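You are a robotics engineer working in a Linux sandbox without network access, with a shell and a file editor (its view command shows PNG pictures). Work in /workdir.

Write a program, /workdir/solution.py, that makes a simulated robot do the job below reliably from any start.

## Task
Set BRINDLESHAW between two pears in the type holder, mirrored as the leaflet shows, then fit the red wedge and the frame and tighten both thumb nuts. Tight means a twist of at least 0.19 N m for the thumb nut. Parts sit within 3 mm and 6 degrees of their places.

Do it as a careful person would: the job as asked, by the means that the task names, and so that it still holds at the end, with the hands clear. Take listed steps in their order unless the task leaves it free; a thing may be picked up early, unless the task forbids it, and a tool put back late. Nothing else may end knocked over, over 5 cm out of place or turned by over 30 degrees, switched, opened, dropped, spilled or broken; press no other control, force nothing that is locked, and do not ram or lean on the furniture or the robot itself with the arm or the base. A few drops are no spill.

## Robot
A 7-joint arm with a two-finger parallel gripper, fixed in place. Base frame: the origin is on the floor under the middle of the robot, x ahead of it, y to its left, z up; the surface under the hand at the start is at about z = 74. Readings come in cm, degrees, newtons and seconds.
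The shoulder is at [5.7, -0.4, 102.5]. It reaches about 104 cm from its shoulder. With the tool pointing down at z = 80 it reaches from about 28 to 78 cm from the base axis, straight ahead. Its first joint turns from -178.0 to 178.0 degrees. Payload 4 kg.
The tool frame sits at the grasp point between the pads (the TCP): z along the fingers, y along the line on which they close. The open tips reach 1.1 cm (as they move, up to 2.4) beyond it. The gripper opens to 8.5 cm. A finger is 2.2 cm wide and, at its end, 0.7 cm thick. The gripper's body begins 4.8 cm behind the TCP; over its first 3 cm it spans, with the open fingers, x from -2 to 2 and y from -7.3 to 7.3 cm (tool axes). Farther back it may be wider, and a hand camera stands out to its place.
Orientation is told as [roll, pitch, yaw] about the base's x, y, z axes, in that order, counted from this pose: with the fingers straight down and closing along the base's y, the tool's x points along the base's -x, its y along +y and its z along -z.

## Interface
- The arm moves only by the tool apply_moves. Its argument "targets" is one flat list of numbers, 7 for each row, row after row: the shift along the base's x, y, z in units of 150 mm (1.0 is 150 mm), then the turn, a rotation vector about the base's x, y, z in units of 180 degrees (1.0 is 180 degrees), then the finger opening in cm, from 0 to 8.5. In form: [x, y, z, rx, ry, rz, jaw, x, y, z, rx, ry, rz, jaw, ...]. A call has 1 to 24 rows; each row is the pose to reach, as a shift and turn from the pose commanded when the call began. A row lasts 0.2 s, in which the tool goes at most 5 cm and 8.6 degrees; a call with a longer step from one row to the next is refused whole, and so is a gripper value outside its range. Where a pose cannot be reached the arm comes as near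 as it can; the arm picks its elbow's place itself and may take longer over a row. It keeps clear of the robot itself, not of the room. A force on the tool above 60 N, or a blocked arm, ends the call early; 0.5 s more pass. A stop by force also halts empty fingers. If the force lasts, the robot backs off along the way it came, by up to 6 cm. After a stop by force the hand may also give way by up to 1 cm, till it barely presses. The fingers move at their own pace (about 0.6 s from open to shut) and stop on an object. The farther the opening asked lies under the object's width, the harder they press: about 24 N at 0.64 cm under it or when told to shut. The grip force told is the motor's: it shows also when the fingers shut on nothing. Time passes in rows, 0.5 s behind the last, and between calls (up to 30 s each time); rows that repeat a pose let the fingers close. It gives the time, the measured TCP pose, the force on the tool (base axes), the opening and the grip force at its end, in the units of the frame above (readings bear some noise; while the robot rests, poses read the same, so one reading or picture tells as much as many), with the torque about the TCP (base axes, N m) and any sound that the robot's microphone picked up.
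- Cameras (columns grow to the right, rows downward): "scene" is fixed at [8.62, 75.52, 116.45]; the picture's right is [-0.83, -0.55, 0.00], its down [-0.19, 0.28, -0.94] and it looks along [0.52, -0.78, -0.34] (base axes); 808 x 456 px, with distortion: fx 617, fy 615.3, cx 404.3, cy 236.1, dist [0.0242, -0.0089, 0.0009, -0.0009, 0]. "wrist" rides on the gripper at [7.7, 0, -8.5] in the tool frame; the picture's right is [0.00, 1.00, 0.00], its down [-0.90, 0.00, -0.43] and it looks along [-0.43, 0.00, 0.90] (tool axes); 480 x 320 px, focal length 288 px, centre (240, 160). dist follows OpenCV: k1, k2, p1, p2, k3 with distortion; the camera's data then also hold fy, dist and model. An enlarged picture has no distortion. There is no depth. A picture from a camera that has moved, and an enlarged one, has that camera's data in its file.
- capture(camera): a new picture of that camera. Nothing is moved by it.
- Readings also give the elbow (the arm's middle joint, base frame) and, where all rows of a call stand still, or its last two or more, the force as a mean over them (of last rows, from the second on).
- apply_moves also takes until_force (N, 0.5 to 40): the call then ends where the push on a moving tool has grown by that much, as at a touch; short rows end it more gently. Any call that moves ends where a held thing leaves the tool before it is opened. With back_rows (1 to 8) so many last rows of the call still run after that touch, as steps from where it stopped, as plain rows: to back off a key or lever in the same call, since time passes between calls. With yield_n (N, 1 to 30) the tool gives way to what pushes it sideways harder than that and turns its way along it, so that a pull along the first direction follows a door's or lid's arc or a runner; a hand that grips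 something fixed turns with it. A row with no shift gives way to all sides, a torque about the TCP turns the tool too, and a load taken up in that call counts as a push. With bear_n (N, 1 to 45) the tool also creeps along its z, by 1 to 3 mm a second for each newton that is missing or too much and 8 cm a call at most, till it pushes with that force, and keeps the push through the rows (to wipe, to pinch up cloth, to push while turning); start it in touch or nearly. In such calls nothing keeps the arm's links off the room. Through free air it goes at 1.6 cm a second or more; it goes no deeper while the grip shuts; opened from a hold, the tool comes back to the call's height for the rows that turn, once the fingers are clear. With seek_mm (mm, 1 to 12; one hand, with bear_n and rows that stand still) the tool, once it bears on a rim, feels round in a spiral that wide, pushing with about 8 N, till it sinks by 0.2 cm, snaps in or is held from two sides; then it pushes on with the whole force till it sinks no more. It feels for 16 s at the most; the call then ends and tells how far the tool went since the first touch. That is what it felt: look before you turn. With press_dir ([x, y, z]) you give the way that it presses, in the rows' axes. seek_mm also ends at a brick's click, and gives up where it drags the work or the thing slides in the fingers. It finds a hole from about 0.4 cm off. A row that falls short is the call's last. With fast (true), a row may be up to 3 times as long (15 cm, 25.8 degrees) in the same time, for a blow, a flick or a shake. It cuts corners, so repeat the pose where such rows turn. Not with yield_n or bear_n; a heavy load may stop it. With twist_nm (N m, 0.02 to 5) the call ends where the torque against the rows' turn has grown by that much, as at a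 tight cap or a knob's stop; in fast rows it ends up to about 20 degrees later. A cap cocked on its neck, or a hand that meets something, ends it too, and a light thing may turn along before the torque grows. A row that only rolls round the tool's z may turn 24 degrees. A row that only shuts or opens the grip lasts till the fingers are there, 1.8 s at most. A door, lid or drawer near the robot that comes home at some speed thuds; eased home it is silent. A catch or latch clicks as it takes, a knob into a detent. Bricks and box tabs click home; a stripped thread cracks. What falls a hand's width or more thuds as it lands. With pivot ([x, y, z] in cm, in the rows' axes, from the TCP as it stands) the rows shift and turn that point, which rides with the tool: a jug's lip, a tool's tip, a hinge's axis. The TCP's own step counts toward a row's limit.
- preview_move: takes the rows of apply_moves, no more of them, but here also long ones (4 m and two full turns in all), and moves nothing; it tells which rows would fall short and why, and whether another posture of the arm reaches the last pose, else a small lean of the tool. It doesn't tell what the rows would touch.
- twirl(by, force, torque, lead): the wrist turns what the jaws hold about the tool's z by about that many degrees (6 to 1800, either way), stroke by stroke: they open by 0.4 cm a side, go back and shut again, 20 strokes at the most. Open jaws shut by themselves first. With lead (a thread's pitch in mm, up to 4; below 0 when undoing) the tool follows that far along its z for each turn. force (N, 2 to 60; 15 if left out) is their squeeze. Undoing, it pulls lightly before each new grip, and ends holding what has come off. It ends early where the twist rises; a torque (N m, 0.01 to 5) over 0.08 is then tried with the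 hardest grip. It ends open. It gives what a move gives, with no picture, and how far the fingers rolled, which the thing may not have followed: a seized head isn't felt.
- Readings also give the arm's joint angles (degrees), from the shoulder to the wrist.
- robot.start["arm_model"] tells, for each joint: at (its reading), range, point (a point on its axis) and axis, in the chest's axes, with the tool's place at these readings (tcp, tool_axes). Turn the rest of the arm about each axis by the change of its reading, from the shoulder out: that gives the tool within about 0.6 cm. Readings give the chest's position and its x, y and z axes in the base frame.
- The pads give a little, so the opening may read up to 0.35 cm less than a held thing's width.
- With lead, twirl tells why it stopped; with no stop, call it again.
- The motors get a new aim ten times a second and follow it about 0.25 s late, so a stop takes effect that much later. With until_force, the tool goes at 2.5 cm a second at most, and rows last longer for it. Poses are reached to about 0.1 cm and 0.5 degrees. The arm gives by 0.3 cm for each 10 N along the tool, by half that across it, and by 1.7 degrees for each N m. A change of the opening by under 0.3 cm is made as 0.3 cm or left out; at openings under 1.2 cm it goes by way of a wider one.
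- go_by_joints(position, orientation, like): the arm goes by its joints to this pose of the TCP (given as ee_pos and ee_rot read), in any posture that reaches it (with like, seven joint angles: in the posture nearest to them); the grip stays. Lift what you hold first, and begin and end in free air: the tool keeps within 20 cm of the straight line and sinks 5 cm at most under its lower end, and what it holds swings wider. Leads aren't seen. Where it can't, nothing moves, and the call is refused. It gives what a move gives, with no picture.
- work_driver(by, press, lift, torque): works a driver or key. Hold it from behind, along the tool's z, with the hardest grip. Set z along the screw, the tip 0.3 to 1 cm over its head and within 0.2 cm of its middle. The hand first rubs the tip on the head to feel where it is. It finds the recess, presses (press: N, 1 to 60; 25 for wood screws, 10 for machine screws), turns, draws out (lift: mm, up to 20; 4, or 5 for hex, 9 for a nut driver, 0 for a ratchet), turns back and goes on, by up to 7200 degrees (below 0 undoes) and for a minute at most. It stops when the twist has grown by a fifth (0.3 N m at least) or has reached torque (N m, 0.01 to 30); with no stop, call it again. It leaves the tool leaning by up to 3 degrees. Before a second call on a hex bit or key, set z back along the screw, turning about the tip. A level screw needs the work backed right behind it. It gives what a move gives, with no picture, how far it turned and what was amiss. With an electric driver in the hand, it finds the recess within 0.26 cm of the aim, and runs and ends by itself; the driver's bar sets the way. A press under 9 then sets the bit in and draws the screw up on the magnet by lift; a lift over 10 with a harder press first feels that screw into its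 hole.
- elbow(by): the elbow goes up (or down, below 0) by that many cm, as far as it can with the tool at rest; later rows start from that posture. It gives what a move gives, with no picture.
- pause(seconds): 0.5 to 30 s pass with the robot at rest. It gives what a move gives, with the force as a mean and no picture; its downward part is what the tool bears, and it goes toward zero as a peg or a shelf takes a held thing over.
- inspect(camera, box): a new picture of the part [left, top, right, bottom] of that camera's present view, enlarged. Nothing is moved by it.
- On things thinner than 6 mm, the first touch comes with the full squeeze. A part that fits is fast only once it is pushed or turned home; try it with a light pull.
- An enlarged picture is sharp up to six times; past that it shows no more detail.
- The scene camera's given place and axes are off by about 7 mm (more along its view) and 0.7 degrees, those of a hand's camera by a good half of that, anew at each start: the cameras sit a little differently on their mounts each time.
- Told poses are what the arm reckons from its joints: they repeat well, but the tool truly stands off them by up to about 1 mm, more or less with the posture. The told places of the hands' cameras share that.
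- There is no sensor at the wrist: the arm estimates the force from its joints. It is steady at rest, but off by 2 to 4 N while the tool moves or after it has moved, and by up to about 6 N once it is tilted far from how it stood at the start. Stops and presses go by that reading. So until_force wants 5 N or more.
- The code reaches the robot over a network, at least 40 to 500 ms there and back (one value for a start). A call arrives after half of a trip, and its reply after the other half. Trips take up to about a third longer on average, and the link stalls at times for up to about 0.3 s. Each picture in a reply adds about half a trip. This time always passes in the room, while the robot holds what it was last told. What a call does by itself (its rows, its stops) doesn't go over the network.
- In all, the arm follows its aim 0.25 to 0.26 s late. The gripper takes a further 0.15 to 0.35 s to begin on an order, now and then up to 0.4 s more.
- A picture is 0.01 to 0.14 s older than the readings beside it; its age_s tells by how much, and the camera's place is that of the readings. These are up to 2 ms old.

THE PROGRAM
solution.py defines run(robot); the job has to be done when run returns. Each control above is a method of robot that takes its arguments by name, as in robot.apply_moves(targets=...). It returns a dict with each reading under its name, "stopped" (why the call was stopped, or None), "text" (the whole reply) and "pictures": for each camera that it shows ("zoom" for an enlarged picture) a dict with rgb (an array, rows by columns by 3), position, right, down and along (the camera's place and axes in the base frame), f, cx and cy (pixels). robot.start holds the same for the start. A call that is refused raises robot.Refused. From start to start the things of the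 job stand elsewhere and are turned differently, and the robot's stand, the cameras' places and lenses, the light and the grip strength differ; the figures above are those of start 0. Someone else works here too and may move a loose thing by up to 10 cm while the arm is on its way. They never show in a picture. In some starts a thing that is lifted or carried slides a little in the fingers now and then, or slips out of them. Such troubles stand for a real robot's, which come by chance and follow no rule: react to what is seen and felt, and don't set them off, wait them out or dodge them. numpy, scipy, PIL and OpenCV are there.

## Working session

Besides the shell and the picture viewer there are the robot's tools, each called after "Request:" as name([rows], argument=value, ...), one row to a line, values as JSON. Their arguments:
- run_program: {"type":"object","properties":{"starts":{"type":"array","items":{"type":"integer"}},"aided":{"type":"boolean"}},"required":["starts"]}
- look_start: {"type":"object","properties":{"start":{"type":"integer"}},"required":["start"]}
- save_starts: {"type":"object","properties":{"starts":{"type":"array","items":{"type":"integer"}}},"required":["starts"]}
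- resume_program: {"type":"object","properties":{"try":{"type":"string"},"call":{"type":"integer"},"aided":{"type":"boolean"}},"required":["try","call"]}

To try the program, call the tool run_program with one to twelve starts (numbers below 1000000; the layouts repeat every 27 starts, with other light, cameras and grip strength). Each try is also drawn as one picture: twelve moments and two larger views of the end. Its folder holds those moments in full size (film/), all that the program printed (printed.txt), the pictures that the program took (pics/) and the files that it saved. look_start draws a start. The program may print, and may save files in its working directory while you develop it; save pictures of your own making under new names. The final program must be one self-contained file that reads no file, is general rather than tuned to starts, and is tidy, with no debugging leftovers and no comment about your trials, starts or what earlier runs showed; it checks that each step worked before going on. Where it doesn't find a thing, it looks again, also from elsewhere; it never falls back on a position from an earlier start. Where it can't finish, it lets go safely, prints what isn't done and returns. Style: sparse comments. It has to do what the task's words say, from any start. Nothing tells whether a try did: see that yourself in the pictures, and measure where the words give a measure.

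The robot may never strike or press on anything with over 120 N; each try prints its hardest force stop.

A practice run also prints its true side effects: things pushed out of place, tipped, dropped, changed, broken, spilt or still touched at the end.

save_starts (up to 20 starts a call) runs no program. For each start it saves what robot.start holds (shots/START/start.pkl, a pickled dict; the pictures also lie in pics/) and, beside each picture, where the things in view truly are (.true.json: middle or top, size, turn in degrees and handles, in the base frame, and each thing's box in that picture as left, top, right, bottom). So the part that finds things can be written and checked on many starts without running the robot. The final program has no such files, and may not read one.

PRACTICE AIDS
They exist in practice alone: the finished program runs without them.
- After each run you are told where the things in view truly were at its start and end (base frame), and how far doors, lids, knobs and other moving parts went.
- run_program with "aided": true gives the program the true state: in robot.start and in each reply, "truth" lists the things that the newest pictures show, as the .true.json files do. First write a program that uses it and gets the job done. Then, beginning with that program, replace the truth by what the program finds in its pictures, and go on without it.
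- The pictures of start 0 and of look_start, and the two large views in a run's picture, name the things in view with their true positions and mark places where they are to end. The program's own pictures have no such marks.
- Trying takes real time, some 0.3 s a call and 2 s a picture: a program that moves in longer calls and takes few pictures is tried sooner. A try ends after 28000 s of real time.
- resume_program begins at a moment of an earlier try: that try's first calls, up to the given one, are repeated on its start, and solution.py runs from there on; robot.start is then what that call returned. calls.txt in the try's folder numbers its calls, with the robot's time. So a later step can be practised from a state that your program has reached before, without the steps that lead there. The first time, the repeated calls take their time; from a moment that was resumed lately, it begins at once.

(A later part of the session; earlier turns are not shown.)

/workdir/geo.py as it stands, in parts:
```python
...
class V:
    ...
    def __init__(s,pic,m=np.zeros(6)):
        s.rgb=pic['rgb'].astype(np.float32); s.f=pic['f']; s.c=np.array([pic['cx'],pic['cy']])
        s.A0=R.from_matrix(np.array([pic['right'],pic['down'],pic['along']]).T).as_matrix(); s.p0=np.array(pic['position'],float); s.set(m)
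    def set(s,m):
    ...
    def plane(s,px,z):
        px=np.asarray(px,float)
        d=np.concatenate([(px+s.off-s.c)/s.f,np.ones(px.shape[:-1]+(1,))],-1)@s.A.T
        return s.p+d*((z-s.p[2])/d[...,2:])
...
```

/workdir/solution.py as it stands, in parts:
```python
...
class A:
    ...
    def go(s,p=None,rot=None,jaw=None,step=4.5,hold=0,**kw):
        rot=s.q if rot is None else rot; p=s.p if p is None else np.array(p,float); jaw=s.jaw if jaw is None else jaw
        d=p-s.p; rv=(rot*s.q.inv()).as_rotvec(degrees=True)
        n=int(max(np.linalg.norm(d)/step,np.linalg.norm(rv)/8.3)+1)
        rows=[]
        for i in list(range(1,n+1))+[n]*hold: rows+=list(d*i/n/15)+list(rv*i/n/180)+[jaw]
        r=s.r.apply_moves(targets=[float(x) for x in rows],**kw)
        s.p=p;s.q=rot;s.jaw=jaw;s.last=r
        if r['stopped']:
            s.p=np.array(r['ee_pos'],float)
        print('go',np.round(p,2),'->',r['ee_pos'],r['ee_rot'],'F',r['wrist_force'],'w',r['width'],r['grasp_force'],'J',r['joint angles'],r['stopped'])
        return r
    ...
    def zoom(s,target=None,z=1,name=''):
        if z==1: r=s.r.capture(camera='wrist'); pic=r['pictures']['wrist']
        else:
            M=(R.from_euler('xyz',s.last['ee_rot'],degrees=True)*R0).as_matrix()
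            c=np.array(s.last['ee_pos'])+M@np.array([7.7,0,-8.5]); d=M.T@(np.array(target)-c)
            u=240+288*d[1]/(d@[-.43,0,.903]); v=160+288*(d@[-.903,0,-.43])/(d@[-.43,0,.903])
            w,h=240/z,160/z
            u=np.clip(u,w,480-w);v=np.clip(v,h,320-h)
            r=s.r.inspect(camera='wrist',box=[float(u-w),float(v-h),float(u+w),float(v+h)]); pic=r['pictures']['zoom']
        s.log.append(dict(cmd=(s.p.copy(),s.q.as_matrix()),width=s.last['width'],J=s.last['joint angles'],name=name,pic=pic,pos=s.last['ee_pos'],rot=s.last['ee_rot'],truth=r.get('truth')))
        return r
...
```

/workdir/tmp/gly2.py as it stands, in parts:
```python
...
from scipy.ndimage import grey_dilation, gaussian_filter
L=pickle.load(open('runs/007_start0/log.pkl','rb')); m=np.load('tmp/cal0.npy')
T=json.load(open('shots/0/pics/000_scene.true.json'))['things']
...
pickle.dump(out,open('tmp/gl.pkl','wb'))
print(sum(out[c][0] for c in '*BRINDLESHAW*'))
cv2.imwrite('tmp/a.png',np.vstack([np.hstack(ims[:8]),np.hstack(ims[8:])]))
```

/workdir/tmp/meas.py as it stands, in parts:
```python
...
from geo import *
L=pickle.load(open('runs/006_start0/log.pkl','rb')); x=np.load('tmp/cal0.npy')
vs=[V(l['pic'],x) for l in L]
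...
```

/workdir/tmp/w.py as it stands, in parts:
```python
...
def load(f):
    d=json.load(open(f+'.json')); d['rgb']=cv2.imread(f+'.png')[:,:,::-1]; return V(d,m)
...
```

```bash
cd /workdir; python3 - <<'E'
import pickle,textwrap,numpy as np
G=pickle.load(open('tmp/gl.pkl','rb'))
s='FACES = {\n'
for n in '*ABDEHILMNORSTW':
    w,ps=G[n]
    txt=' / '.join(' '.join(f'{round(x*1000)},{round(y*1000)}' for x,y in p) for p in ps)
    lines=textwrap.wrap(txt,80,break_on_hyphens=False)
    s+=f'    "{n}": ({w:.2f}, '+('\n'+' '*16).join(f'"{l}{" " if i<len(lines)-1 else ""}"' for i,l in enumerate(lines))+'),\n'
s+='}\n'
open('faces.txt','w').write(s)
print(len(s),s[:600])
E
cat > part1.py <<'E'
"""Sets a mirrored line of foil type, wedges it, fits the frame and tightens its nuts.

Units are cm and degrees. Poses are 4x4 matrices in the base frame. A part's origin is the
middle of its foot, with x along the line of type and z up. The hand's origin is the TCP, with
z up when the fingers point down, y along their closing line and the camera on the -x side.
"""
import cv2
import numpy as np
from scipy.ndimage import gaussian_filter1d
from scipy.optimize import least_squares
from scipy.spatial.transform import Rotation

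LINE = ["*", *"BRINDLESHAW", "*", "wedge"]  # from the holder's right end; * is a pear

PLATE_SIZE = (31.6, 4.6)
PLATE_HEIGHT = 2.6
SLOT_END = 10.45
SLOT_DEPTH = 0.6
WINDOW_SIZE = (20.92, 2.1)
STUD_PLACE = 14.0
STUD_HEIGHT = 1.5
TRAY_FLOOR = 0.4
TABLE_GUESS = 74.0

PAD_HALF = 1.1
CAMERA_TILT = 25.5
CAMERA_PLACE = (-7.69, 0.0, 8.42)
PICTURE_SIZE = np.array([480, 320])
FOCAL = 288.0

# Width of each sort, and the outline of its face as seen from above, in 0.01 mm.
#FACES#

BRIGHT = (0.5, 0.5, 0.0)
PALE = (0.0, 0.0, 1.0)
DARK = (0.0, 0.0, -1.0)
RED = (0.7, -1.4, 0.7)
BLUE = (-0.6, 0.0, 1.0)


class Trouble(Exception):
    """A step went wrong and may be tried again."""


class Stuck(Exception):
    """The job cannot go on."""


def pose(x=0.0, y=0.0, z=0.0, yaw=0.0, pitch=0.0, roll=0.0):
    T = np.eye(4)
    T[:3, :3] = Rotation.from_euler("ZYX", [yaw, pitch, roll], degrees=True).as_matrix()
    T[:3, 3] = x, y, z
    return T


def numbers(T):
    """x, y, z, yaw, pitch and roll of a pose."""
    yaw = np.arctan2(T[1, 0], T[0, 0])
    pitch = np.arctan2(-T[2, 0], np.hypot(T[0, 0], T[1, 0]))
    return np.r_[T[:3, 3], np.degrees([yaw, pitch, np.arctan2(T[2, 1], T[2, 2])])]


def relative(A, B):
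    return np.linalg.inv(A) @ B


def transform(T, points):
    return np.asarray(points, float) @ T[:3, :3].T + T[:3, 3]


def wrap(angle, period=360):
    return (angle + period / 2) % period - period / 2


def bearing(point):
    return np.degrees(np.arctan2(point[1], point[0]))


def heading(angle):
    return np.array([np.cos(np.radians(angle)), np.sin(np.radians(angle)), 0.0])


def apart(A, B):
    return np.linalg.norm(A[:2, 3] - B[:2, 3])


def lean(T):
    return np.degrees(np.arccos(np.clip(T[2, 2], -1, 1)))


def rectangle(length, width):
    return np.array([[-1, -1], [1, -1], [1, 1], [-1, 1]]) * [length / 2, width / 2]


def circle(radius, sides=40):
    return radius * np.array([heading(a)[:2] for a in np.arange(sides) * 360 / sides])


def raised(polygon, z):
    return np.c_[polygon, np.full(len(polygon), z)]


def segments(corners):
    return list(zip(corners, np.roll(corners, -1, axis=0)))


def edge_points(lines, colour, step):
    """Rows of point, direction and colour mix; the mix is higher to the left of each line."""
    rows = [np.zeros((0, 9))]
    for a, b in lines:
        length = np.linalg.norm(b - a)
        count = max(1, round(length / step))
        points = a + (np.arange(count)[:, None] + 0.5) / count * (b - a)
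        rows.append(np.c_[points, np.tile(np.r_[(b - a) / length, colour], (count, 1))])
    return np.vstack(rows)


class Part:
    """Size and visible edges of a part. tips is the fingertips' height over its foot."""

    def __init__(self, name, size, tips, edges, turn=360):
        self.name, self.tips, self.fixed_edges, self.turn = name, tips, edges, turn
        self.width, self.depth, self.height = size

    def edges(self, view, T):
        return self.fixed_edges

    def top(self, T):
        return transform(T, [0, 0, self.height])


class Block(Part):
    """A convex part, whose silhouette counts as well."""

    corners = colour = None

    def silhouette(self, view, T):
        pixels = view.project(transform(T, self.corners)).astype(np.float32)
        return segments(self.corners[cv2.convexHull(pixels, True, True, False)[:, 0]])


class Sort(Block):
    def __init__(self, name):
        width, text = FACES[name]
        self.face = [np.array([p.split(",") for p in loop.split()], float) / 1000
                     for loop in text.split("/")]
        lines = [line for loop in self.face for line in segments(raised(loop, 2.3))]
        super().__init__(name, (width, 2.0, 2.3), 1.0, edge_points(lines, BRIGHT, 0.06),
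                         180 if name in "HIO" else 360)
        self.corners = np.vstack([raised(rectangle(width, 2.0), z) for z in (0, 2.1)])

    def edges(self, view, T):
        foot = [(a, b) for a, b in self.silhouette(view, T) if a[2] == b[2] == 0]
        return np.vstack([self.fixed_edges, edge_points(foot, DARK, 0.08)])


class Wedge(Block):
    def __init__(self):
        super().__init__("wedge", (1.1, 2.0, 2.0), 0.95, None, 180)
        self.corners = np.vstack([raised(rectangle(0.6, 1.8), 0), raised(rectangle(1.1, 2.0), 0.5),
                                  raised(rectangle(1.1, 2.0), 2.0)])

    def edges(self, view, T):
        outer = self.silhouette(view, T)
        known = {(*a, *b) for a, b in outer}
        inner = [(a, b) for a, b in segments(self.corners[8:]) if (*a, *b) not in known]
        return np.vstack([edge_points(outer, RED, 0.06), edge_points(inner, (1, 0, 0), 0.06)])


def make_parts():
    parts = {name: Sort(name) for name in FACES}
    parts["wedge"] = Wedge()
    plate = segments(raised(rectangle(*PLATE_SIZE), 0))
    edges = np.vstack([edge_points(plate[::2], PALE, 0.25), edge_points(plate[1::2], PALE, 0.1)])
    parts["holder"] = Part("holder", (*PLATE_SIZE, 0), 0, edges, 180)
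    outer = segments(raised(rectangle(*PLATE_SIZE), 0.6))
    window = segments(raised(rectangle(*WINDOW_SIZE)[::-1], 0.6))
    holes = [line for x in (-STUD_PLACE, STUD_PLACE)
             for line in segments(raised(circle(0.365, 20)[::-1] + [x, 0], 0.6))]
    edges = np.vstack([edge_points(outer[::2] + window[::2], BLUE, 0.25),
                       edge_points(outer[1::2] + window[1::2] + holes, BLUE, 0.1)])
    parts["frame"] = Part("frame", (*PLATE_SIZE, 0.6), 0.1, edges, 180)
    rings = segments(raised(circle(1.205, 72), 1.0)) + segments(raised(circle(0.33)[::-1], 1.0))
    parts["nut"] = Part("nut", (2.55, 2.55, 1.0), 0.25, edge_points(rings, BRIGHT, 1), 0)
    return parts


PARTS = make_parts()


class View:
    """A hand-camera picture. mount is the camera's true pose relative to its told one."""

    def __init__(self, picture, mount):
        self.rgb = np.asarray(picture["rgb"], np.float32)
        self.focal = picture["f"]
        self.centre = np.array([picture["cx"], picture["cy"]]) - 0.5
        self.told = np.eye(4)
        axes = np.array([picture["right"], picture["down"], picture["along"]]).T
        self.told[:3, :3] = Rotation.from_matrix(axes).as_matrix()
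        self.told[:3, 3] = picture["position"]
        self.pose = self.told @ mount

    def project(self, points):
        local = (points - self.pose[:3, 3]) @ self.pose[:3, :3]
        return self.focal * local[..., :2] / np.maximum(local[..., 2:], 0.1) + self.centre

    def on_plane(self, pixels, z):
        rays = np.c_[(np.asarray(pixels) - self.centre) / self.focal, np.ones(len(pixels))]
        rays = rays @ self.pose[:3, :3].T
        return self.pose[:3, 3] + rays * (z - self.pose[2, 3]) / np.minimum(rays[:, 2:], -0.2)

    def sample(self, pixels, rgb=None):
        """Colours at these pixels; NaN outside the picture."""
        pixels = pixels.astype(np.float32)
        return cv2.remap(self.rgb if rgb is None else rgb, pixels[..., 0], pixels[..., 1],
                         cv2.INTER_LINEAR, borderValue=(np.nan,) * 3)


class Plan:
    """A picture redrawn as a map of one level plane."""

    def __init__(self, view, z, cell):
        corners = view.on_plane(rectangle(*PICTURE_SIZE) + PICTURE_SIZE / 2, z)
        self.z, self.cell, self.origin = z, cell, corners.min(0)[:2]
        columns, rows = (np.ptp(corners, axis=0)[:2] / cell).astype(int) + 1
        grid = self.points(np.stack(np.meshgrid(np.arange(columns), np.arange(rows)), -1))
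        shrink = cell * view.focal / np.linalg.norm(corners.mean(0) - view.pose[:3, 3])
        smooth = cv2.GaussianBlur(view.rgb, (0, 0), 0.4 * shrink) if shrink > 1.5 else None
        rgb = view.sample(view.project(grid), smooth)
        self.seen = np.isfinite(rgb[..., 0])
        self.rgb = np.nan_to_num(rgb)

    def points(self, cells):
        xy = self.origin + np.asarray(cells, float) * self.cell
        return np.concatenate([xy, np.full(xy.shape[:-1] + (1,), self.z)], -1)

    def mix(self, colour):
        return self.rgb @ np.float32(colour)

    def disc(self, diameter):
        return cv2.getStructuringElement(cv2.MORPH_ELLIPSE, (int(diameter / self.cell) | 1,) * 2)

    def boxes(self, mask):
        """Middle, yaw of the long side, length and width of each blob."""
        found = []
        for contour in cv2.findContours(mask.astype(np.uint8), cv2.RETR_EXTERNAL,
                                        cv2.CHAIN_APPROX_SIMPLE)[0]:
            middle, (a, b), angle = cv2.minAreaRect(contour)
            found.append((self.points(middle), angle if a > b else angle + 90,
                          (max(a, b) + 1) * self.cell, (min(a, b) + 1) * self.cell))
        return found


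class Match:
    """Where a picture shows the edges of a part, looked for within reach of pose T."""

    def __init__(self, view, part, T, reach):
        edges = part.edges(view, T)
        points = transform(T, edges[:, :3])
        pixels = view.project(points)
        along = view.project(points + 0.01 * edges[:, 3:6] @ T[:3, :3].T) - pixels
        normals = np.c_[-along[:, 1], along[:, 0]]
        normals /= np.linalg.norm(normals, axis=1, keepdims=True) + 1e-9
        scale = view.focal / np.linalg.norm(points - view.pose[:3, 3], axis=1)
        inside = ((pixels > 4) & (pixels < PICTURE_SIZE - 5)).all(1)
        span = max(3, int(reach * np.median(scale[inside]))) if inside.any() else 3
        steps = np.arange(-span, span + 0.1, 0.5)
        colours = view.sample(pixels[:, None] + steps[:, None] * normals[:, None])
        profile = (colours * edges[:, None, 6:]).sum(-1)
        fall = np.nan_to_num(-2 * gaussian_filter1d(profile, 1.8, 1, order=1, mode="nearest"))
        peaks = (fall[:, 1:-1] >= fall[:, :-2]) & (fall[:, 1:-1] > fall[:, 2:])
        best = (peaks * fall[:, 1:-1] * (1 - 0.5 * (steps[1:-1] / span) ** 2)).argmax(1)
        rows = np.arange(len(edges))
        before, peak, after = (fall[rows, best + k] for k in range(3))
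        offset = steps[best + 1] + 0.25 * (before - after) / np.minimum(before - 2 * peak + after,
                                                                        -1e-6)
        good = inside & peaks[rows, best] & (peak > 4)
        self.view, self.visible = view, inside.sum()
        self.points, self.normals, self.scale = edges[good, :3], normals[good], scale[good]
        self.pixels = pixels[good] + offset[good, None] * self.normals

    def errors(self, T, spread=0.0):
        """Distances from the edges seen, in cm. spread is how far, in pixels, they bleed out."""
        off = self.view.project(transform(T, self.points)) - self.pixels
        return ((off * self.normals).sum(1) + spread) / self.scale


def agreement(matches, T, spread, tolerance=0.02):
    """The share of the part's edges in view that lie where pose T puts them."""
    close = sum((np.abs(m.errors(T, spread)) < np.maximum(tolerance, 0.8 / m.scale)).sum()
                for m in matches)
    return close / max(20, sum(m.visible for m in matches))


def solve(errors, x, scale):
    """Robust least squares for unknowns that are about 1 in size and likely near 0."""
    for _ in range(6):
        now = errors(x)
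        slope = np.stack([(errors(x + 1e-3 * e) - now) / 1e-3 for e in np.eye(len(x))], 1)
        weighted = slope.T / (scale ** 2 + now ** 2)
        x = x - np.linalg.solve(weighted @ slope + np.eye(len(x)), weighted @ now + x)
    return x


def fit(views, part, guess, slack, reach):
    """The pose near guess that suits the pictures best, and how well it does.

    slack tells how far x, y, z, yaw, pitch and roll may be off.
    """
    x, T = np.zeros(7), guess
    reaches = [reach]
    while reaches[-1] > 0.07:
        reaches.append(0.6 * reaches[-1])
    for reach in reaches + reaches[-1:]:
        matches = [Match(view, part, T, reach) for view in views]

        def errors(x):
            moved = guess @ pose(*x[:6] * slack)
            return np.concatenate([m.errors(moved, 0.3 * x[6]) for m in matches])

        x = solve(errors, x, max(0.012, 0.25 * reach))
        T = guess @ pose(*x[:6] * slack)
    return T, agreement(matches, T, 0.3 * x[6])


def calibrate(views, holder):
    """The camera's true mount and the holder's pose, from views of the holder."""
    slack = np.array([0.5, 0.5, 0.5, 0.6, 0.6, 0.6, 1, 1, 1, 2, 0.3])
    x = np.zeros(len(slack))

    def apply(x):
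        values = x * slack
        mount = pose(*values[:6])
        for view in views:
            view.pose = view.told @ mount
        return mount, holder @ pose(*values[6:10]), values[10]

    for reach in (1.0, 0.7, 0.5, 0.3, 0.15, 0.1):
        T = apply(x)[1]
        matches = [Match(view, PARTS["holder"], T, reach) for view in views]

        def errors(x):
            state = apply(x)[1:]
            return np.concatenate([m.errors(*state) for m in matches])

        x = solve(errors, x, 0.25 * reach)
    mount, T, spread = apply(x)
    return mount, T, agreement(matches, T, spread, 0.06)


class Reader:
    """Tells sorts by their faces, at any turn."""

    CELL, HALF, PLAY = 0.07, 19, 4

    def __init__(self):
        side, fine = 2 * self.HALF + 1, 4
        self.labels, faces, masks = [], [], []

        def draw(loops, yaw):
            canvas = np.zeros((side * fine,) * 2, np.uint8)
            turn = pose(yaw=yaw)[:2, :2].T * fine / self.CELL
            cv2.fillPoly(canvas, [np.round(loop @ turn + (side * fine - 1) / 2).astype(np.int32)
                                  for loop in loops], 255)
            return cv2.resize(canvas, (side, side), interpolation=cv2.INTER_AREA) / 255

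        for name in FACES:
            part = PARTS[name]
            for yaw in range(0, part.turn, 5):
                mask = draw([rectangle(part.width - 0.1, 1.8)], yaw).ravel() > 0.5
                face = cv2.GaussianBlur(draw(part.face, yaw), (0, 0), 0.7).ravel()
                face = (face - face[mask].mean()) * mask
                self.labels.append((name, yaw))
                faces.append(face / np.linalg.norm(face))
                masks.append(mask)
        self.faces, self.masks = np.float32(faces).T, np.float32(masks).T

    def read(self, plan, light, middle):
        """Name, pose and likeness of the face about this point."""
        cell = (middle[:2] - plan.origin) / plan.cell
        side = 2 * self.HALF + 1
        patch = cv2.getRectSubPix(light, (side + 2 * self.PLAY,) * 2, tuple(cell))
        windows = np.lib.stride_tricks.sliding_window_view(patch - patch.mean(), (side, side))
        windows = windows.reshape(-1, side * side)
        spread = windows ** 2 @ self.masks - (windows @ self.masks) ** 2 / self.masks.sum(0)
        likeness = windows @ self.faces / np.sqrt(np.maximum(spread, 0) + 1e4)
        window, label = np.unravel_index(likeness.argmax(), likeness.shape)
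        row, column = divmod(window, 2 * self.PLAY + 1)
        x, y, z = plan.points(cell + [column - self.PLAY, row - self.PLAY])
        name, yaw = self.labels[label]
        return name, pose(x, y, z - PARTS[name].height, yaw), float(likeness.max())

    def find(self, view, floor):
        plan = Plan(view, floor + PARTS["*"].height, self.CELL)
        light = plan.mix(BRIGHT)
        strokes = cv2.morphologyEx(light, cv2.MORPH_TOPHAT, plan.disc(1.6))
        near = cv2.dilate(strokes, plan.disc(1.0))
        yellow = light - plan.mix(PALE) > 0.08 * light
        found = [self.read(plan, light, middle) for middle, _, length, _
                 in plan.boxes((strokes > np.maximum(40, 0.6 * near)) & yellow)
                 if 1.0 < length < 2.8]
        return [sighting for sighting in found if sighting[2] > 0.7]


def find_wedges(view, floor):
    plan = Plan(view, floor + 1.5, 0.07)
    red = cv2.GaussianBlur(plan.mix(RED), (0, 0), 1)
    return [("wedge", pose(*middle[:2], floor, yaw + 90), 0.8)
            for middle, yaw, length, width in plan.boxes(red > max(25, 0.45 * red.max()))
            if 1.5 < length < 4 and 0.7 < width < 3]


def find_nuts(view, floor):
    nut = PARTS["nut"]
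    plan = Plan(view, floor + nut.height, 0.07)
    radius = np.hypot(*np.mgrid[-23:24, -23:24]) * plan.cell
    ring = cv2.GaussianBlur(np.float32((radius > 0.33) & (radius < 1.23)), (0, 0), 1)
    likeness = cv2.matchTemplate(plan.mix(PALE), ring, cv2.TM_CCOEFF_NORMED)
    best = cv2.dilate(likeness, plan.disc(2))
    return [("nut", pose(*plan.points([column + 23, row + 23])[:2], floor),
             float(likeness[row, column]))
            for row, column in np.argwhere((likeness > 0.62) & (likeness == best))]


def find_bars(view, name, z, colour):
    """The holder's plate or the frame, by its colour and size."""
    part = PARTS[name]
    plan = Plan(view, z + part.height, 0.12)
    image = cv2.GaussianBlur(plan.mix(colour), (0, 0), 1)
    low, high = np.percentile(image[plan.seen], [40, 99])
    found = []
    for share in (0.35, 0.55, 0.75):
        mask = np.uint8(image > low + share * (high - low))
        for middle, yaw, length, width in plan.boxes(mask):
            if abs(length - part.width) < 3 and 3.5 < width < 7:
                T, quality = fit([view], part, pose(*middle[:2], z, yaw), (1, 1, 1, 2, 0, 0), 1.0)
                found.append((name, T, quality))
    return sorted([s for s in found if s[2] > 0.5], key=lambda s: -s[2])[:1]


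def tip_reach(opening):
    """How far the fingertips stand beyond the TCP."""
    return np.sqrt(5.7 ** 2 - (opening / 2 - 0.6) ** 2) - 3.28


class Arm:
    """Straight moves of the hand. aim holds its commanded x, y, z, yaw, pitch and roll."""

    def __init__(self, robot):
        self.robot, self.reading = robot, robot.start
        self.jaw = float(np.clip(self.reading["width"], 0, 8.5))
        self.mount = np.eye(4)
        self.aim = self.measured()

    def measured(self):
        """The hand's pose as read; its yaw counts whole turns as the last joint does."""
        place = self.reading["ee_pos"]
        roll, pitch, yaw = self.reading["ee_rot"]
        by_joint = self.reading["joint angles"][6] + 180 + bearing(place)
        return np.r_[place, by_joint + wrap(yaw - by_joint), pitch, roll]

    def hand(self):
        return pose(*self.aim)

    def camera(self):
        axes = np.array([[0, 1, 0, 0], [1, 0, 0, 0], [0, 0, -1, 0], [0, 0, 0, 1]])
        return self.hand() @ pose(*CAMERA_PLACE, pitch=-CAMERA_TILT) @ axes @ self.mount

    def follow(self, path, jaw=None, **options):
        """Runs through these aims. False if a touch, a loss or the arm's reach ended it."""
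        self.jaw = self.jaw if jaw is None else float(np.clip(jaw, 0, 8.5))
        for first in range(0, len(path), 20):
            start, rows = self.hand(), []
            for aim in path[first:first + 20]:
                turn = Rotation.from_matrix(pose(*aim)[:3, :3] @ start[:3, :3].T)
                rows += [*(aim[:3] - start[:3, 3]) / 15, *turn.as_rotvec() / np.pi, self.jaw]
            self.reading = self.robot.apply_moves(targets=[float(v) for v in rows], **options)
            now = self.measured()
            now[3] = aim[3] + wrap(now[3] - aim[3])
            if self.reading["stopped"] or "out of reach" in self.reading["text"]:
                self.aim = now
                return False
            self.aim = aim.copy()
        return True

    def go(self, goal, jaw=None, step=4.0, rest=1, **options):
        change = goal - self.aim
        count = int(max(np.linalg.norm(change[:3]) / step, np.abs(change[3:]).sum() / 8.3)) + 1
        path = [self.aim + change * (k + 1) / count for k in range(count)]
        return self.follow(path + path[-1:] * rest, jaw, **options)

    def move(self, T, **options):
        """To pose T, turning the way that the last joint allows."""
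        goal = numbers(T)
        middle = bearing(goal) + 180
        goal[3] = middle + wrap(goal[3] - middle)
        return self.go(goal, **options)

    def adjust(self, T, **options):
        """To pose T, turning the short way."""
        goal = numbers(T)
        goal[3] = self.aim[3] + wrap(goal[3] - self.aim[3])
        return self.go(goal, **options)

    def shift(self, offset, **options):
        return self.go(self.aim + np.r_[offset, 0, 0, 0], **options)

    def set_jaw(self, opening):
        self.follow([self.aim] * 5, opening)
        return self.reading["width"]

    def picture(self, point=None, span=None):
        """The whole view, or one enlarged about a point so as to be span cm high."""
        if point is None:
            return View(self.robot.capture(camera="wrist")["pictures"]["wrist"], self.mount)
        x, y, depth = transform(np.linalg.inv(self.camera()), point)
        half = PICTURE_SIZE / 2 * np.clip(span * FOCAL / depth / PICTURE_SIZE[1], 1 / 6, 0.95)
        middle = np.clip(PICTURE_SIZE / 2 + FOCAL * np.array([x, y]) / depth,
                         half, PICTURE_SIZE - half)
        return self.enlarged([*middle - half, *middle + half])

    def enlarged(self, box):
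        reply = self.robot.inspect(camera="wrist", box=[float(v) for v in box])
        return View(reply["pictures"]["zoom"], self.mount)


def camera_above(point, height):
    """The hand pose that puts the camera straight over a point, fingers on the robot's side."""
    hand = pose(*point[:2], point[2] + height, bearing(point) + 180, CAMERA_TILT)
    return hand @ pose(*-np.array(CAMERA_PLACE))
E
cat > collect.py <<'E'


def run(robot):
    arm = Arm(robot)
    arm.go(np.r_[arm.aim[:2] * 45 / np.hypot(*arm.aim[:2]), 104, arm.aim[3:]], jaw=8.5)
    found = []
    for az in (-48, -24, 0, 24, 48):
        ok = arm.move(camera_above(60 * heading(az) + [0, 0, 74], 47))
        whole = arm.picture()
        arm.enlarged([120, 0, 360, 160]); arm.enlarged([120, 130, 360, 290])
        found += find_bars(whole, "holder", 76.6, PALE)
    H = max(found, key=lambda s: s[2])[1]
    H = H @ pose(yaw=0 if H[1, 0] < 0 else 180)
    views = []
    for side in (-1, 1):
        end = transform(H, [side * 13, 0, 0])
        for yaw, pitch in ((0, 0), (-90, 0), (-90, CAMERA_TILT), (-180, 0))[::-side]:
            hand = pose(*end, numbers(H)[3] + yaw, pitch - CAMERA_TILT) @ pose(z=19) @ pose(pitch=CAMERA_TILT) @ pose(*-np.array(CAMERA_PLACE))
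            ok = arm.move(hand)
            views.append(arm.picture(end, 9))
    mount, H2, q = calibrate(views, H)
    print([round(s[2], 2) for s in found], np.round(numbers(H), 2), np.round(numbers(H2), 3), np.round(numbers(mount), 2), round(q, 2))
E
cat > build.py <<'E'
import sys
s=''.join(open(f).read() for f in sys.argv[1:]).replace('#FACES#\n',open('faces.txt').read())
open('solution.py','w').write(s)
E
python3 build.py part1.py collect.py; python3 - <<'E'
import sys,pickle,time; sys.path.insert(0,'.')
from solution import *
import json
np.set_printoptions(precision=2,suppress=True,linewidth=150)
L=pickle.load(open('runs/005_start0/log.pkl','rb'))
t=time.time(); rd=Reader(); print(time.time()-t)
for i in (1,2):
    v=View(L[i]['pic'],np.eye(4))
    t=time.time()
    for s in find_bars(v,'holder',76.6,PALE)+find_bars(v,'frame',75.4,BLUE)+find_nuts(v,74)+rd.find(v,74.4)+find_wedges(v,74.4): print(s[0],numbers(s[1]),round(s[2],2))
    print(time.time()-t)
L=pickle.load(open('runs/006_start0/log.pkl','rb'))
vs=[View(l['pic'],np.eye(4)) for l in L if l['name']=='holder']
m,H,q=calibrate(vs,pose(56.9,-5.5,76.6,-90)); print(numbers(m),numbers(H),q)
L=pickle.load(open('runs/007_start0/log.pkl','rb'))
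for l in L[1:34:2]:
    v=View(l['pic'],m)
    for s in rd.find(v,74.35)+find_wedges(v,74.35):
        T,q=fit([v],PARTS[s[0]],s[1],(.3,.3,.3,10,3,3),.25); print(l['name'],s[0],round(s[2],2),numbers(T),round(q,2))
E
```

```text
3610 FACES = {
    "*": (1.37, "-63,807 -61,590 -191,472 -334,127 -467,-67 -534,-232 -561,-370 -489,-589 "
                "-376,-696 -165,-806 163,-808 375,-697 488,-594 564,-366 518,-177 465,-66 323,148 "
                "238,374 184,474 62,595 63,809"),
    "A": (1.67, "-187,734 -719,-733 -399,-733 -275,-361 212,-359 268,-360 397,-732 717,-733 "
                "183,733 / -2,459 198,-121 -201,-120"),
    "B": (1.55, "-446,631 -515,559 -561,454 -568,290 -510,156 -426,82 -337,43 -504,-19 -584,-97 "
                "-628,-172 -651,-276 -648,-384 -622,-476 -565,-571 -443,-666 -256,-724 -2,-734 "
   
0.12279820442199707
holder [66.01 -8.93 75.84 91.   -0.    0.  ] 1.0
frame [65.99 -8.93 75.28 91.02 -0.    0.  ] 1.0
nut [ 77.83 -15.29  74.     0.    -0.     0.  ] 0.69
nut [ 73.28 -13.05  74.     0.    -0.     0.  ] 0.96
nut [79.93 -3.11 74.    0.   -0.    0.  ] 0.63
nut [74.75 -2.13 74.    0.   -0.    0.  ] 0.62
nut [83.78  5.78 74.    0.   -0.    0.  ] 0.66
I [81.22  7.73 74.4   0.   -0.    0.  ] 0.86
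I [ 82.44   6.65  74.4  175.    -0.     0.  ] 0.7
* [ 65.75  -0.74  74.4  -90.    -0.     0.  ] 0.73
* [62.46 -0.6  74.4  35.   -0.    0.  ] 0.83
* [ 53.34 -10.47  74.4  140.    -0.     0.  ] 0.72
* [  66.03  -17.22   74.4  -115.     -0.      0.  ] 0.74
* [ 62.77 -17.33  74.4  145.    -0.     0.  ] 0.84
0.5414516925811768
holder [65.89 -8.85 75.73 90.9  -0.    0.  ] 1.0
frame [65.88 -8.85 75.18 90.91 -0.    0.  ] 0.99
nut [ 73.04 -13.    74.     0.    -0.     0.  ] 0.97
nut [74.37 -1.59 74.    0.   -0.    0.  ] 0.64
nut [75.56  3.31 74.    0.   -0.    0.  ] 0.96
* [ 65.61  -0.7   74.4  -85.    -0.     0.  ] 0.74
* [62.32 -0.59 74.4  35.   -0.    0.  ] 0.83
* [ 65.82 -16.87  74.4  -65.    -0.     0.  ] 0.74
* [ 62.6  -17.26  74.4  150.    -0.     0.  ] 0.84
I [ 45.56 -32.83  74.4   90.    -0.     0.  ] 0.79
R [  51.04  -33.89   74.4  -105.     -0.      0.  ] 0.84
M [ 56.59 -34.95  74.4  -15.    -0.     0.  ] 0.79
0.5011844635009766
[-0.24 -0.11 -0.05  0.05  0.54 -0.08] [ 56.46  -4.97  76.55 -90.01  -0.     0.  ] 0.9912996193583469
letter h type H 0.95 [ 55.42  37.14  74.4  103.72   0.25   1.55] 0.82
letter w type W 0.96 [ 50.26  34.79  74.41 -78.2    0.01   0.03] 0.89
letter a type A 0.92 [  45.03   32.44   74.37 -152.89    0.03   -2.39] 0.91
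O O 0.95 [ 57.76  32.    74.32 125.35  -0.74   0.45] 0.76
pear ornament * 0.95 [ 52.64  29.59  74.38 127.99   0.16   0.3 ] 0.68
letter i type * 0.7 [45.38 29.5  74.35 50.   -0.    0.  ] 0.0
letter i type I 0.96 [ 47.41  27.33  74.38 110.4   -3.42   0.21] 0.82
letter b type B 0.93 [60.13 26.82 74.3  35.83  0.42  0.5 ] 0.8
letter s type S 0.93 [ 55.02  24.42  74.37 -55.72  -0.21  -0.01] 0.8
letter d type D 0.96 [ 49.7   22.28  74.29 -68.29   6.65   0.39] 0.74
T T 0.86 [ 45.47 -33.09  74.36 -88.29   0.05   0.04] 0.88
letter r type R 0.91 [  51.09  -34.22   74.37 -103.88    0.15   -0.02] 0.93
M M 0.92 [ 56.7  -35.38  74.38 -14.76  -0.2    0.05] 0.92
locking wedge wedge 0.8 [ 44.31 -38.6   74.05 168.7    0.84   0.69] 1.0
pear ornament * 0.91 [ 48.85 -45.46  74.41 -97.11  -0.12  -0.15] 0.83
letter n type N 0.93 [ 54.46 -46.56  74.39 -87.33  -0.22  -0.15] 0.82
```

```bash
cd /workdir; python3 - <<'E'
s=open('part1.py').read()
s=s.replace('''        yellow = light - plan.mix(PALE) > 0.08 * light
''','''        red, green, blue = np.moveaxis(plan.rgb, -1, 0)
        yellow = (blue < 0.92 * light) & (green > 0.82 * red)
''')
s=s.replace('''def find_bars(view, name, z, colour):''','''def find_bars(view, name, z):''')
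s=s.replace('''    image = cv2.GaussianBlur(plan.mix(colour), (0, 0), 1)
    low,''','''    image = cv2.GaussianBlur(plan.mix(BLUE) if name == "frame" else plan.rgb.min(-1), (0, 0), 1)
    low,''')
open('part1.py','w').write(s)
s=open('collect.py').read().replace(', 76.6, PALE)',', 76.6)'); open('collect.py','w').write(s)
E
python3 build.py part1.py collect.py
```

```text
(no output)
```

Request:
run_program(starts=[1,3,7,9,12,24])

```text
start 1: the program ran to its end; ended at 58 s after 37 calls; force stops 0; side effects: none; picture: runs/008_start1/film.png
truly, at the start (base frame, cm): pear ornament middle [55.2, 13.3, 75.6], turned 113.0 degrees; letter b type middle [61.8, 8.7, 75.6], turned 21.0 degrees; letter r type middle [54.0, -50.1, 75.6], turned -126.0 degrees; letter i type middle [49.6, 12.4, 75.6], turned -84.0 degrees; letter n type middle [52.6, -62.7, 75.6], turned 71.0 degrees; letter d type middle [50.5, 6.8, 75.6], turned -83.0 degrees; letter l type middle [50.9, -54.8, 75.6], turned 138.0 degrees; letter e type middle [55.7, -57.9, 75.6], turned -117.0 degrees; letter s type middle [56.2, 7.7, 75.6], turned -71.0 degrees; letter h type middle [59.8, 19.9, 75.6], turned -91.0 degrees; letter a type middle [48.6, 18.0, 75.6], turned -167.0 degrees; letter w type middle [54.2, 19.0, 75.6], turned -93.0 degrees; pear ornament middle [47.8, -59.6, 75.6], turned -119.0 degrees; locking wedge middle [46.1, -51.7, 75.4], turned -33.0 degrees; locking frame middle [63.0, -21.8, 75.7], turned -94.0 degrees; thumb nut middle [69.4, -8.1, 74.5], turned -103.0 degrees
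truly, at the end (base frame, cm): pear ornament middle [55.2, 13.3, 75.6], turned 113.0 degrees; letter b type middle [61.8, 8.7, 75.6], turned 21.0 degrees; letter r type middle [54.0, -50.1, 75.6], turned -126.0 degrees; letter i type middle [49.6, 12.4, 75.6], turned -84.0 degrees; letter n type middle [52.6, -62.7, 75.6], turned 71.0 degrees; letter d type middle [50.5, 6.8, 75.6], turned -83.0 degrees; letter l type middle [50.9, -54.8, 75.6], turned 138.0 degrees; letter e type middle [55.7, -57.9, 75.6], turned -117.0 degrees; letter s type middle [56.2, 7.7, 75.6], turned -71.0 degrees; letter h type middle [59.8, 19.9, 75.6], turned -91.0 degrees; letter a type middle [48.6, 18.0, 75.6], turned -167.0 degrees; letter w type middle [54.2, 19.0, 75.6], turned -93.0 degrees; pear ornament middle [47.8, -59.6, 75.6], turned -119.0 degrees; locking wedge middle [46.1, -51.7, 75.4], turned -33.0 degrees; locking frame middle [63.0, -21.8, 75.7], turned -94.0 degrees; thumb nut middle [69.4, -8.1, 74.5], turned -103.0 degrees
[np.float64(0.71), np.float64(0.81), np.float64(0.88)] [ 52.26 -20.02  76.07 -89.87  -0.     0.  ] [ 51.545 -20.021  76.56  -89.971  -0.      0.   ] [-0.09  0.21  0.01  0.12  0.15 -0.39] 1.0

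start 3: the program ran to its end; ended at 64 s after 38 calls; force stops 0; side effects: none; picture: runs/008_start3/film.png
truly, at the start (base frame, cm): pear ornament middle [61.8, 25.1, 75.6], turned 99.0 degrees; letter b type middle [67.1, 19.1, 75.6], turned 7.0 degrees; letter r type middle [58.2, -38.8, 75.6], turned -97.0 degrees; letter i type middle [56.1, 25.5, 75.6], turned -98.0 degrees; letter n type middle [62.9, -50.7, 75.6], turned 99.0 degrees; letter d type middle [55.7, 19.8, 75.6], turned -96.0 degrees; letter l type middle [57.7, -44.5, 75.6], turned 167.0 degrees; letter e type middle [63.4, -45.0, 75.6], turned -89.0 degrees; letter s type middle [61.4, 19.4, 75.6], turned -84.0 degrees; letter h type middle [67.9, 30.4, 75.6], turned -105.0 degrees; letter a type middle [56.5, 31.2, 75.6], turned 180.0 degrees; letter w type middle [62.2, 30.8, 75.6], turned -107.0 degrees; pear ornament middle [57.3, -50.2, 75.6], turned -91.0 degrees; locking wedge middle [52.0, -44.0, 75.4], turned -5.0 degrees; locking frame middle [67.6, -11.6, 75.7], turned -94.0 degrees; thumb nut middle [78.0, -3.6, 74.5], turned -153.0 degrees
truly, at the end (base frame, cm): pear ornament middle [61.8, 25.1, 75.6], turned 99.0 degrees; letter b type middle [67.1, 19.1, 75.6], turned 7.0 degrees; letter r type middle [58.2, -38.8, 75.6], turned -97.0 degrees; letter i type middle [56.1, 25.5, 75.6], turned -98.0 degrees; letter n type middle [62.9, -50.7, 75.6], turned 99.0 degrees; letter d type middle [55.7, 19.8, 75.6], turned -96.0 degrees; letter l type middle [57.7, -44.5, 75.6], turned 167.0 degrees; letter e type middle [63.4, -45.0, 75.6], turned -89.0 degrees; letter s type middle [61.4, 19.4, 75.6], turned -84.0 degrees; letter h type middle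 [67.9, 30.4, 75.6], turned -105.0 degrees; letter a type middle [56.5, 31.2, 75.6], turned 180.0 degrees; letter w type middle [62.2, 30.8, 75.6], turned -107.0 degrees; pear ornament middle [57.3, -50.2, 75.6], turned -91.0 degrees; locking wedge middle [52.0, -44.0, 75.4], turned -5.0 degrees; locking frame middle [67.6, -11.6, 75.7], turned -94.0 degrees; thumb nut middle [78.0, -3.6, 74.5], turned -153.0 degrees
[np.float64(0.92), np.float64(0.89)] [ 56.41  -9.45  75.95 -90.03  -0.     0.  ] [ 56.413 -10.049  76.609 -90.103  -0.      0.   ] [ 0.53 -0.06 -0.68  0.02 -0.14  0.17] 1.0

start 7: the program ran to its end; ended at 43 s after 38 calls; force stops 0; side effects: none; picture: runs/008_start7/film.png
truly, at the start (base frame, cm): pear ornament middle [57.9, 29.5, 75.6], turned 121.0 degrees; letter b type middle [65.1, 25.8, 75.6], turned 29.0 degrees; letter r type middle [66.3, -33.9, 75.6], turned -92.0 degrees; letter i type middle [52.5, 27.7, 75.6], turned -76.0 degrees; letter n type middle [72.1, -45.3, 75.6], turned 104.0 degrees; letter d type middle [54.2, 22.3, 75.6], turned -75.0 degrees; letter l type middle [66.3, -39.6, 75.6], turned 172.0 degrees; letter e type middle [72.0, -39.6, 75.6], turned -84.0 degrees; letter s type middle [59.7, 24.1, 75.6], turned -63.0 degrees; letter h type middle [61.6, 36.7, 75.6], turned -83.0 degrees; letter a type middle [50.7, 33.2, 75.6], turned -159.0 degrees; letter w type middle [56.2, 34.9, 75.6], turned -85.0 degrees; pear ornament middle [66.4, -45.3, 75.6], turned -86.0 degrees; locking wedge middle [60.6, -39.6, 75.4], turned 0.0 degrees; locking frame middle [70.9, -10.7, 75.7], turned -89.0 degrees; thumb nut middle [71.8, 9.0, 74.5], turned -65.0 degrees
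truly, at the end (base frame, cm): pear ornament middle [57.9, 29.5, 75.6], turned 121.0 degrees; letter b type middle [65.1, 25.8, 75.6], turned 29.0 degrees; letter r type middle [66.3, -33.9, 75.6], turned -92.0 degrees; letter i type middle [52.5, 27.7, 75.6], turned -76.0 degrees; letter n type middle [72.1, -45.3, 75.6], turned 104.0 degrees; letter d type middle [54.2, 22.3, 75.6], turned -75.0 degrees; letter l type middle [66.3, -39.6, 75.6], turned 172.0 degrees; letter e type middle [72.0, -39.6, 75.6], turned -84.0 degrees; letter s type middle [59.7, 24.1, 75.6], turned -63.0 degrees; letter h type middle [61.6, 36.7, 75.6], turned -83.0 degrees; letter a type middle [50.7, 33.2, 75.6], turned -159.0 degrees; letter w type middle [56.2, 34.9, 75.6], turned -85.0 degrees; pear ornament middle [66.4, -45.3, 75.6], turned -86.0 degrees; locking wedge middle [60.6, -39.6, 75.4], turned 0.0 degrees; locking frame middle [70.9, -10.7, 75.7], turned -89.0 degrees; thumb nut middle [71.8, 9.0, 74.5], turned -65.0 degrees
[np.float64(1.0), np.float64(1.0)] [ 61.39  -5.27  77.35 -90.16  -0.     0.  ] [ 61.491  -4.996  76.582 -90.038  -0.      0.   ] [ 0.19  0.25  1.04 -0.02 -0.45  0.61] 1.0

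start 9: the program ran to its end; ended at 62 s after 38 calls; force stops 0; side effects: none; picture: runs/008_start9/film.png
truly, at the start (base frame, cm): pear ornament middle [62.3, 30.1, 75.6], turned 92.0 degrees; letter b type middle [66.8, 23.4, 75.6], turned 0.0 degrees; letter r type middle [48.9, -36.7, 75.6], turned -119.0 degrees; letter i type middle [56.7, 31.3, 75.6], turned -106.0 degrees; letter n type middle [48.8, -49.5, 75.6], turned 77.0 degrees; letter d type middle [55.6, 25.7, 75.6], turned -104.0 degrees; letter l type middle [46.3, -41.8, 75.6], turned 145.0 degrees; letter e type middle [51.4, -44.4, 75.6], turned -111.0 degrees; letter s type middle [61.2, 24.5, 75.6], turned -92.0 degrees; letter h type middle [69.0, 34.6, 75.6], turned -112.0 degrees; letter a type middle [57.9, 36.9, 75.6], turned 172.0 degrees; letter w type middle [63.4, 35.7, 75.6], turned -114.0 degrees; pear ornament middle [43.8, -46.9, 75.6], turned -113.0 degrees; locking wedge middle [41.2, -39.3, 75.4], turned -27.0 degrees; locking frame middle [62.5, -2.7, 75.7], turned -93.0 degrees; thumb nut middle [72.4, 6.2, 74.5], turned 8.0 degrees
truly, at the end (base frame, cm): pear ornament middle [62.3, 30.1, 75.6], turned 92.0 degrees; letter b type middle [66.8, 23.4, 75.6], turned 0.0 degrees; letter r type middle [48.9, -36.7, 75.6], turned -119.0 degrees; letter i type middle [56.7, 31.3, 75.6], turned -106.0 degrees; letter n type middle [48.8, -49.5, 75.6], turned 77.0 degrees; letter d type middle [55.6, 25.7, 75.6], turned -104.0 degrees; letter l type middle [46.3, -41.8, 75.6], turned 145.0 degrees; letter e type middle [51.4, -44.4, 75.6], turned -111.0 degrees; letter s type middle [61.2, 24.5, 75.6], turned -92.0 degrees; letter h type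 middle [69.0, 34.6, 75.6], turned -112.0 degrees; letter a type middle [57.9, 36.9, 75.6], turned 172.0 degrees; letter w type middle [63.4, 35.7, 75.6], turned -114.0 degrees; pear ornament middle [43.8, -46.9, 75.6], turned -113.0 degrees; locking wedge middle [41.2, -39.3, 75.4], turned -27.0 degrees; locking frame middle [62.5, -2.7, 75.7], turned -93.0 degrees; thumb nut middle [72.4, 6.2, 74.5], turned 8.0 degrees
[np.float64(0.83)] [ 51.92  -4.65  77.01 -90.54  -0.     0.  ] [ 51.501  -5.032  76.528 -90.078  -0.      0.   ] [ 0.29  0.16  0.87 -0.44  0.1  -0.29] 0.98

start 12: the program ran to its end; ended at 44 s after 37 calls; force stops 0; side effects: none; picture: runs/008_start12/film.png
truly, at the start (base frame, cm): pear ornament middle [60.7, 24.0, 75.6], turned 118.0 degrees; letter b type middle [67.6, 19.9, 75.6], turned 26.0 degrees; letter r type middle [55.8, -38.9, 75.6], turned -104.0 degrees; letter i type middle [55.1, 22.5, 75.6], turned -79.0 degrees; letter n type middle [59.0, -51.2, 75.6], turned 92.0 degrees; letter d type middle [56.6, 17.0, 75.6], turned -78.0 degrees; letter l type middle [54.6, -44.5, 75.6], turned 160.0 degrees; letter e type middle [60.2, -45.6, 75.6], turned -96.0 degrees; letter s type middle [62.1, 18.5, 75.6], turned -66.0 degrees; letter h type middle [64.7, 31.0, 75.6], turned -86.0 degrees; letter a type middle [53.7, 28.0, 75.6], turned -162.0 degrees; letter w type middle [59.2, 29.5, 75.6], turned -88.0 degrees; pear ornament middle [53.5, -50.1, 75.6], turned -98.0 degrees; locking wedge middle [49.1, -43.3, 75.4], turned -12.0 degrees; locking frame middle [68.6, -13.2, 75.7], turned -106.0 degrees; thumb nut middle [64.3, 8.0, 74.5], turned -69.0 degrees
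truly, at the end (base frame, cm): pear ornament middle [60.7, 24.0, 75.6], turned 118.0 degrees; letter b type middle [67.6, 19.9, 75.6], turned 26.0 degrees; letter r type middle [55.8, -38.9, 75.6], turned -104.0 degrees; letter i type middle [55.1, 22.5, 75.6], turned -79.0 degrees; letter n type middle [59.0, -51.2, 75.6], turned 92.0 degrees; letter d type middle [56.6, 17.0, 75.6], turned -78.0 degrees; letter l type middle [54.6, -44.5, 75.6], turned 160.0 degrees; letter e type middle [60.2, -45.6, 75.6], turned -96.0 degrees; letter s type middle [62.1, 18.5, 75.6], turned -66.0 degrees; letter h type middle [64.7, 31.0, 75.6], turned -86.0 degrees; letter a type middle [53.7, 28.0, 75.6], turned -162.0 degrees; letter w type middle [59.2, 29.5, 75.6], turned -88.0 degrees; pear ornament middle [53.5, -50.1, 75.6], turned -98.0 degrees; locking wedge middle [49.1, -43.3, 75.4], turned -12.0 degrees; locking frame middle [68.6, -13.2, 75.7], turned -106.0 degrees; thumb nut middle [64.3, 8.0, 74.5], turned -69.0 degrees
[np.float64(0.77), np.float64(0.86)] [ 56.58  -9.9   76.69 -90.1   -0.     0.  ] [ 56.521  -9.928  76.555 -89.906  -0.      0.   ] [-0.08  0.26  0.36 -0.2   0.27  0.39] 1.0

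start 24: the program ran to its end; ended at 48 s after 37 calls; force stops 0; side effects: none; picture: runs/008_start24/film.png
truly, at the start (base frame, cm): pear ornament middle [64.4, 23.5, 75.6], turned 118.0 degrees; letter b type middle [71.3, 19.4, 75.6], turned 26.0 degrees; letter r type middle [66.6, -34.6, 75.6], turned -93.0 degrees; letter i type middle [58.9, 22.1, 75.6], turned -80.0 degrees; letter n type middle [72.3, -46.1, 75.6], turned 104.0 degrees; letter d type middle [60.3, 16.5, 75.6], turned -78.0 degrees; letter l type middle [66.6, -40.3, 75.6], turned 171.0 degrees; letter e type middle [72.3, -40.4, 75.6], turned -84.0 degrees; letter s type middle [65.8, 18.0, 75.6], turned -66.0 degrees; letter h type middle [68.5, 30.4, 75.6], turned -86.0 degrees; letter a type middle [57.4, 27.6, 75.6], turned -162.0 degrees; letter w type middle [62.9, 29.0, 75.6], turned -88.0 degrees; pear ornament middle [66.6, -46.0, 75.6], turned -86.0 degrees; locking wedge middle [60.9, -40.3, 75.4], turned 0.0 degrees; locking frame middle [66.9, -6.4, 75.7], turned -89.0 degrees; thumb nut middle [73.8, 5.2, 74.5], turned -85.0 degrees
truly, at the end (base frame, cm): pear ornament middle [64.4, 23.5, 75.6], turned 118.0 degrees; letter b type middle [71.3, 19.4, 75.6], turned 26.0 degrees; letter r type middle [66.6, -34.6, 75.6], turned -93.0 degrees; letter i type middle [58.9, 22.1, 75.6], turned -80.0 degrees; letter n type middle [72.3, -46.1, 75.6], turned 104.0 degrees; letter d type middle [60.3, 16.5, 75.6], turned -78.0 degrees; letter l type middle [66.6, -40.3, 75.6], turned 171.0 degrees; letter e type middle [72.3, -40.4, 75.6], turned -84.0 degrees; letter s type middle [65.8, 18.0, 75.6], turned -66.0 degrees; letter h type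 middle [68.5, 30.4, 75.6], turned -86.0 degrees; letter a type middle [57.4, 27.6, 75.6], turned -162.0 degrees; letter w type middle [62.9, 29.0, 75.6], turned -88.0 degrees; pear ornament middle [66.6, -46.0, 75.6], turned -86.0 degrees; locking wedge middle [60.9, -40.3, 75.4], turned 0.0 degrees; locking frame middle [66.9, -6.4, 75.7], turned -89.0 degrees; thumb nut middle [73.8, 5.2, 74.5], turned -85.0 degrees
[np.float64(0.91), np.float64(0.89)] [ 56.67 -10.42  76.82 -90.43  -0.     0.  ] [ 56.445  -9.962  76.551 -89.936  -0.      0.   ] [-0.27  0.26  0.29 -0.54 -0.2   0.1 ] 1.0
```

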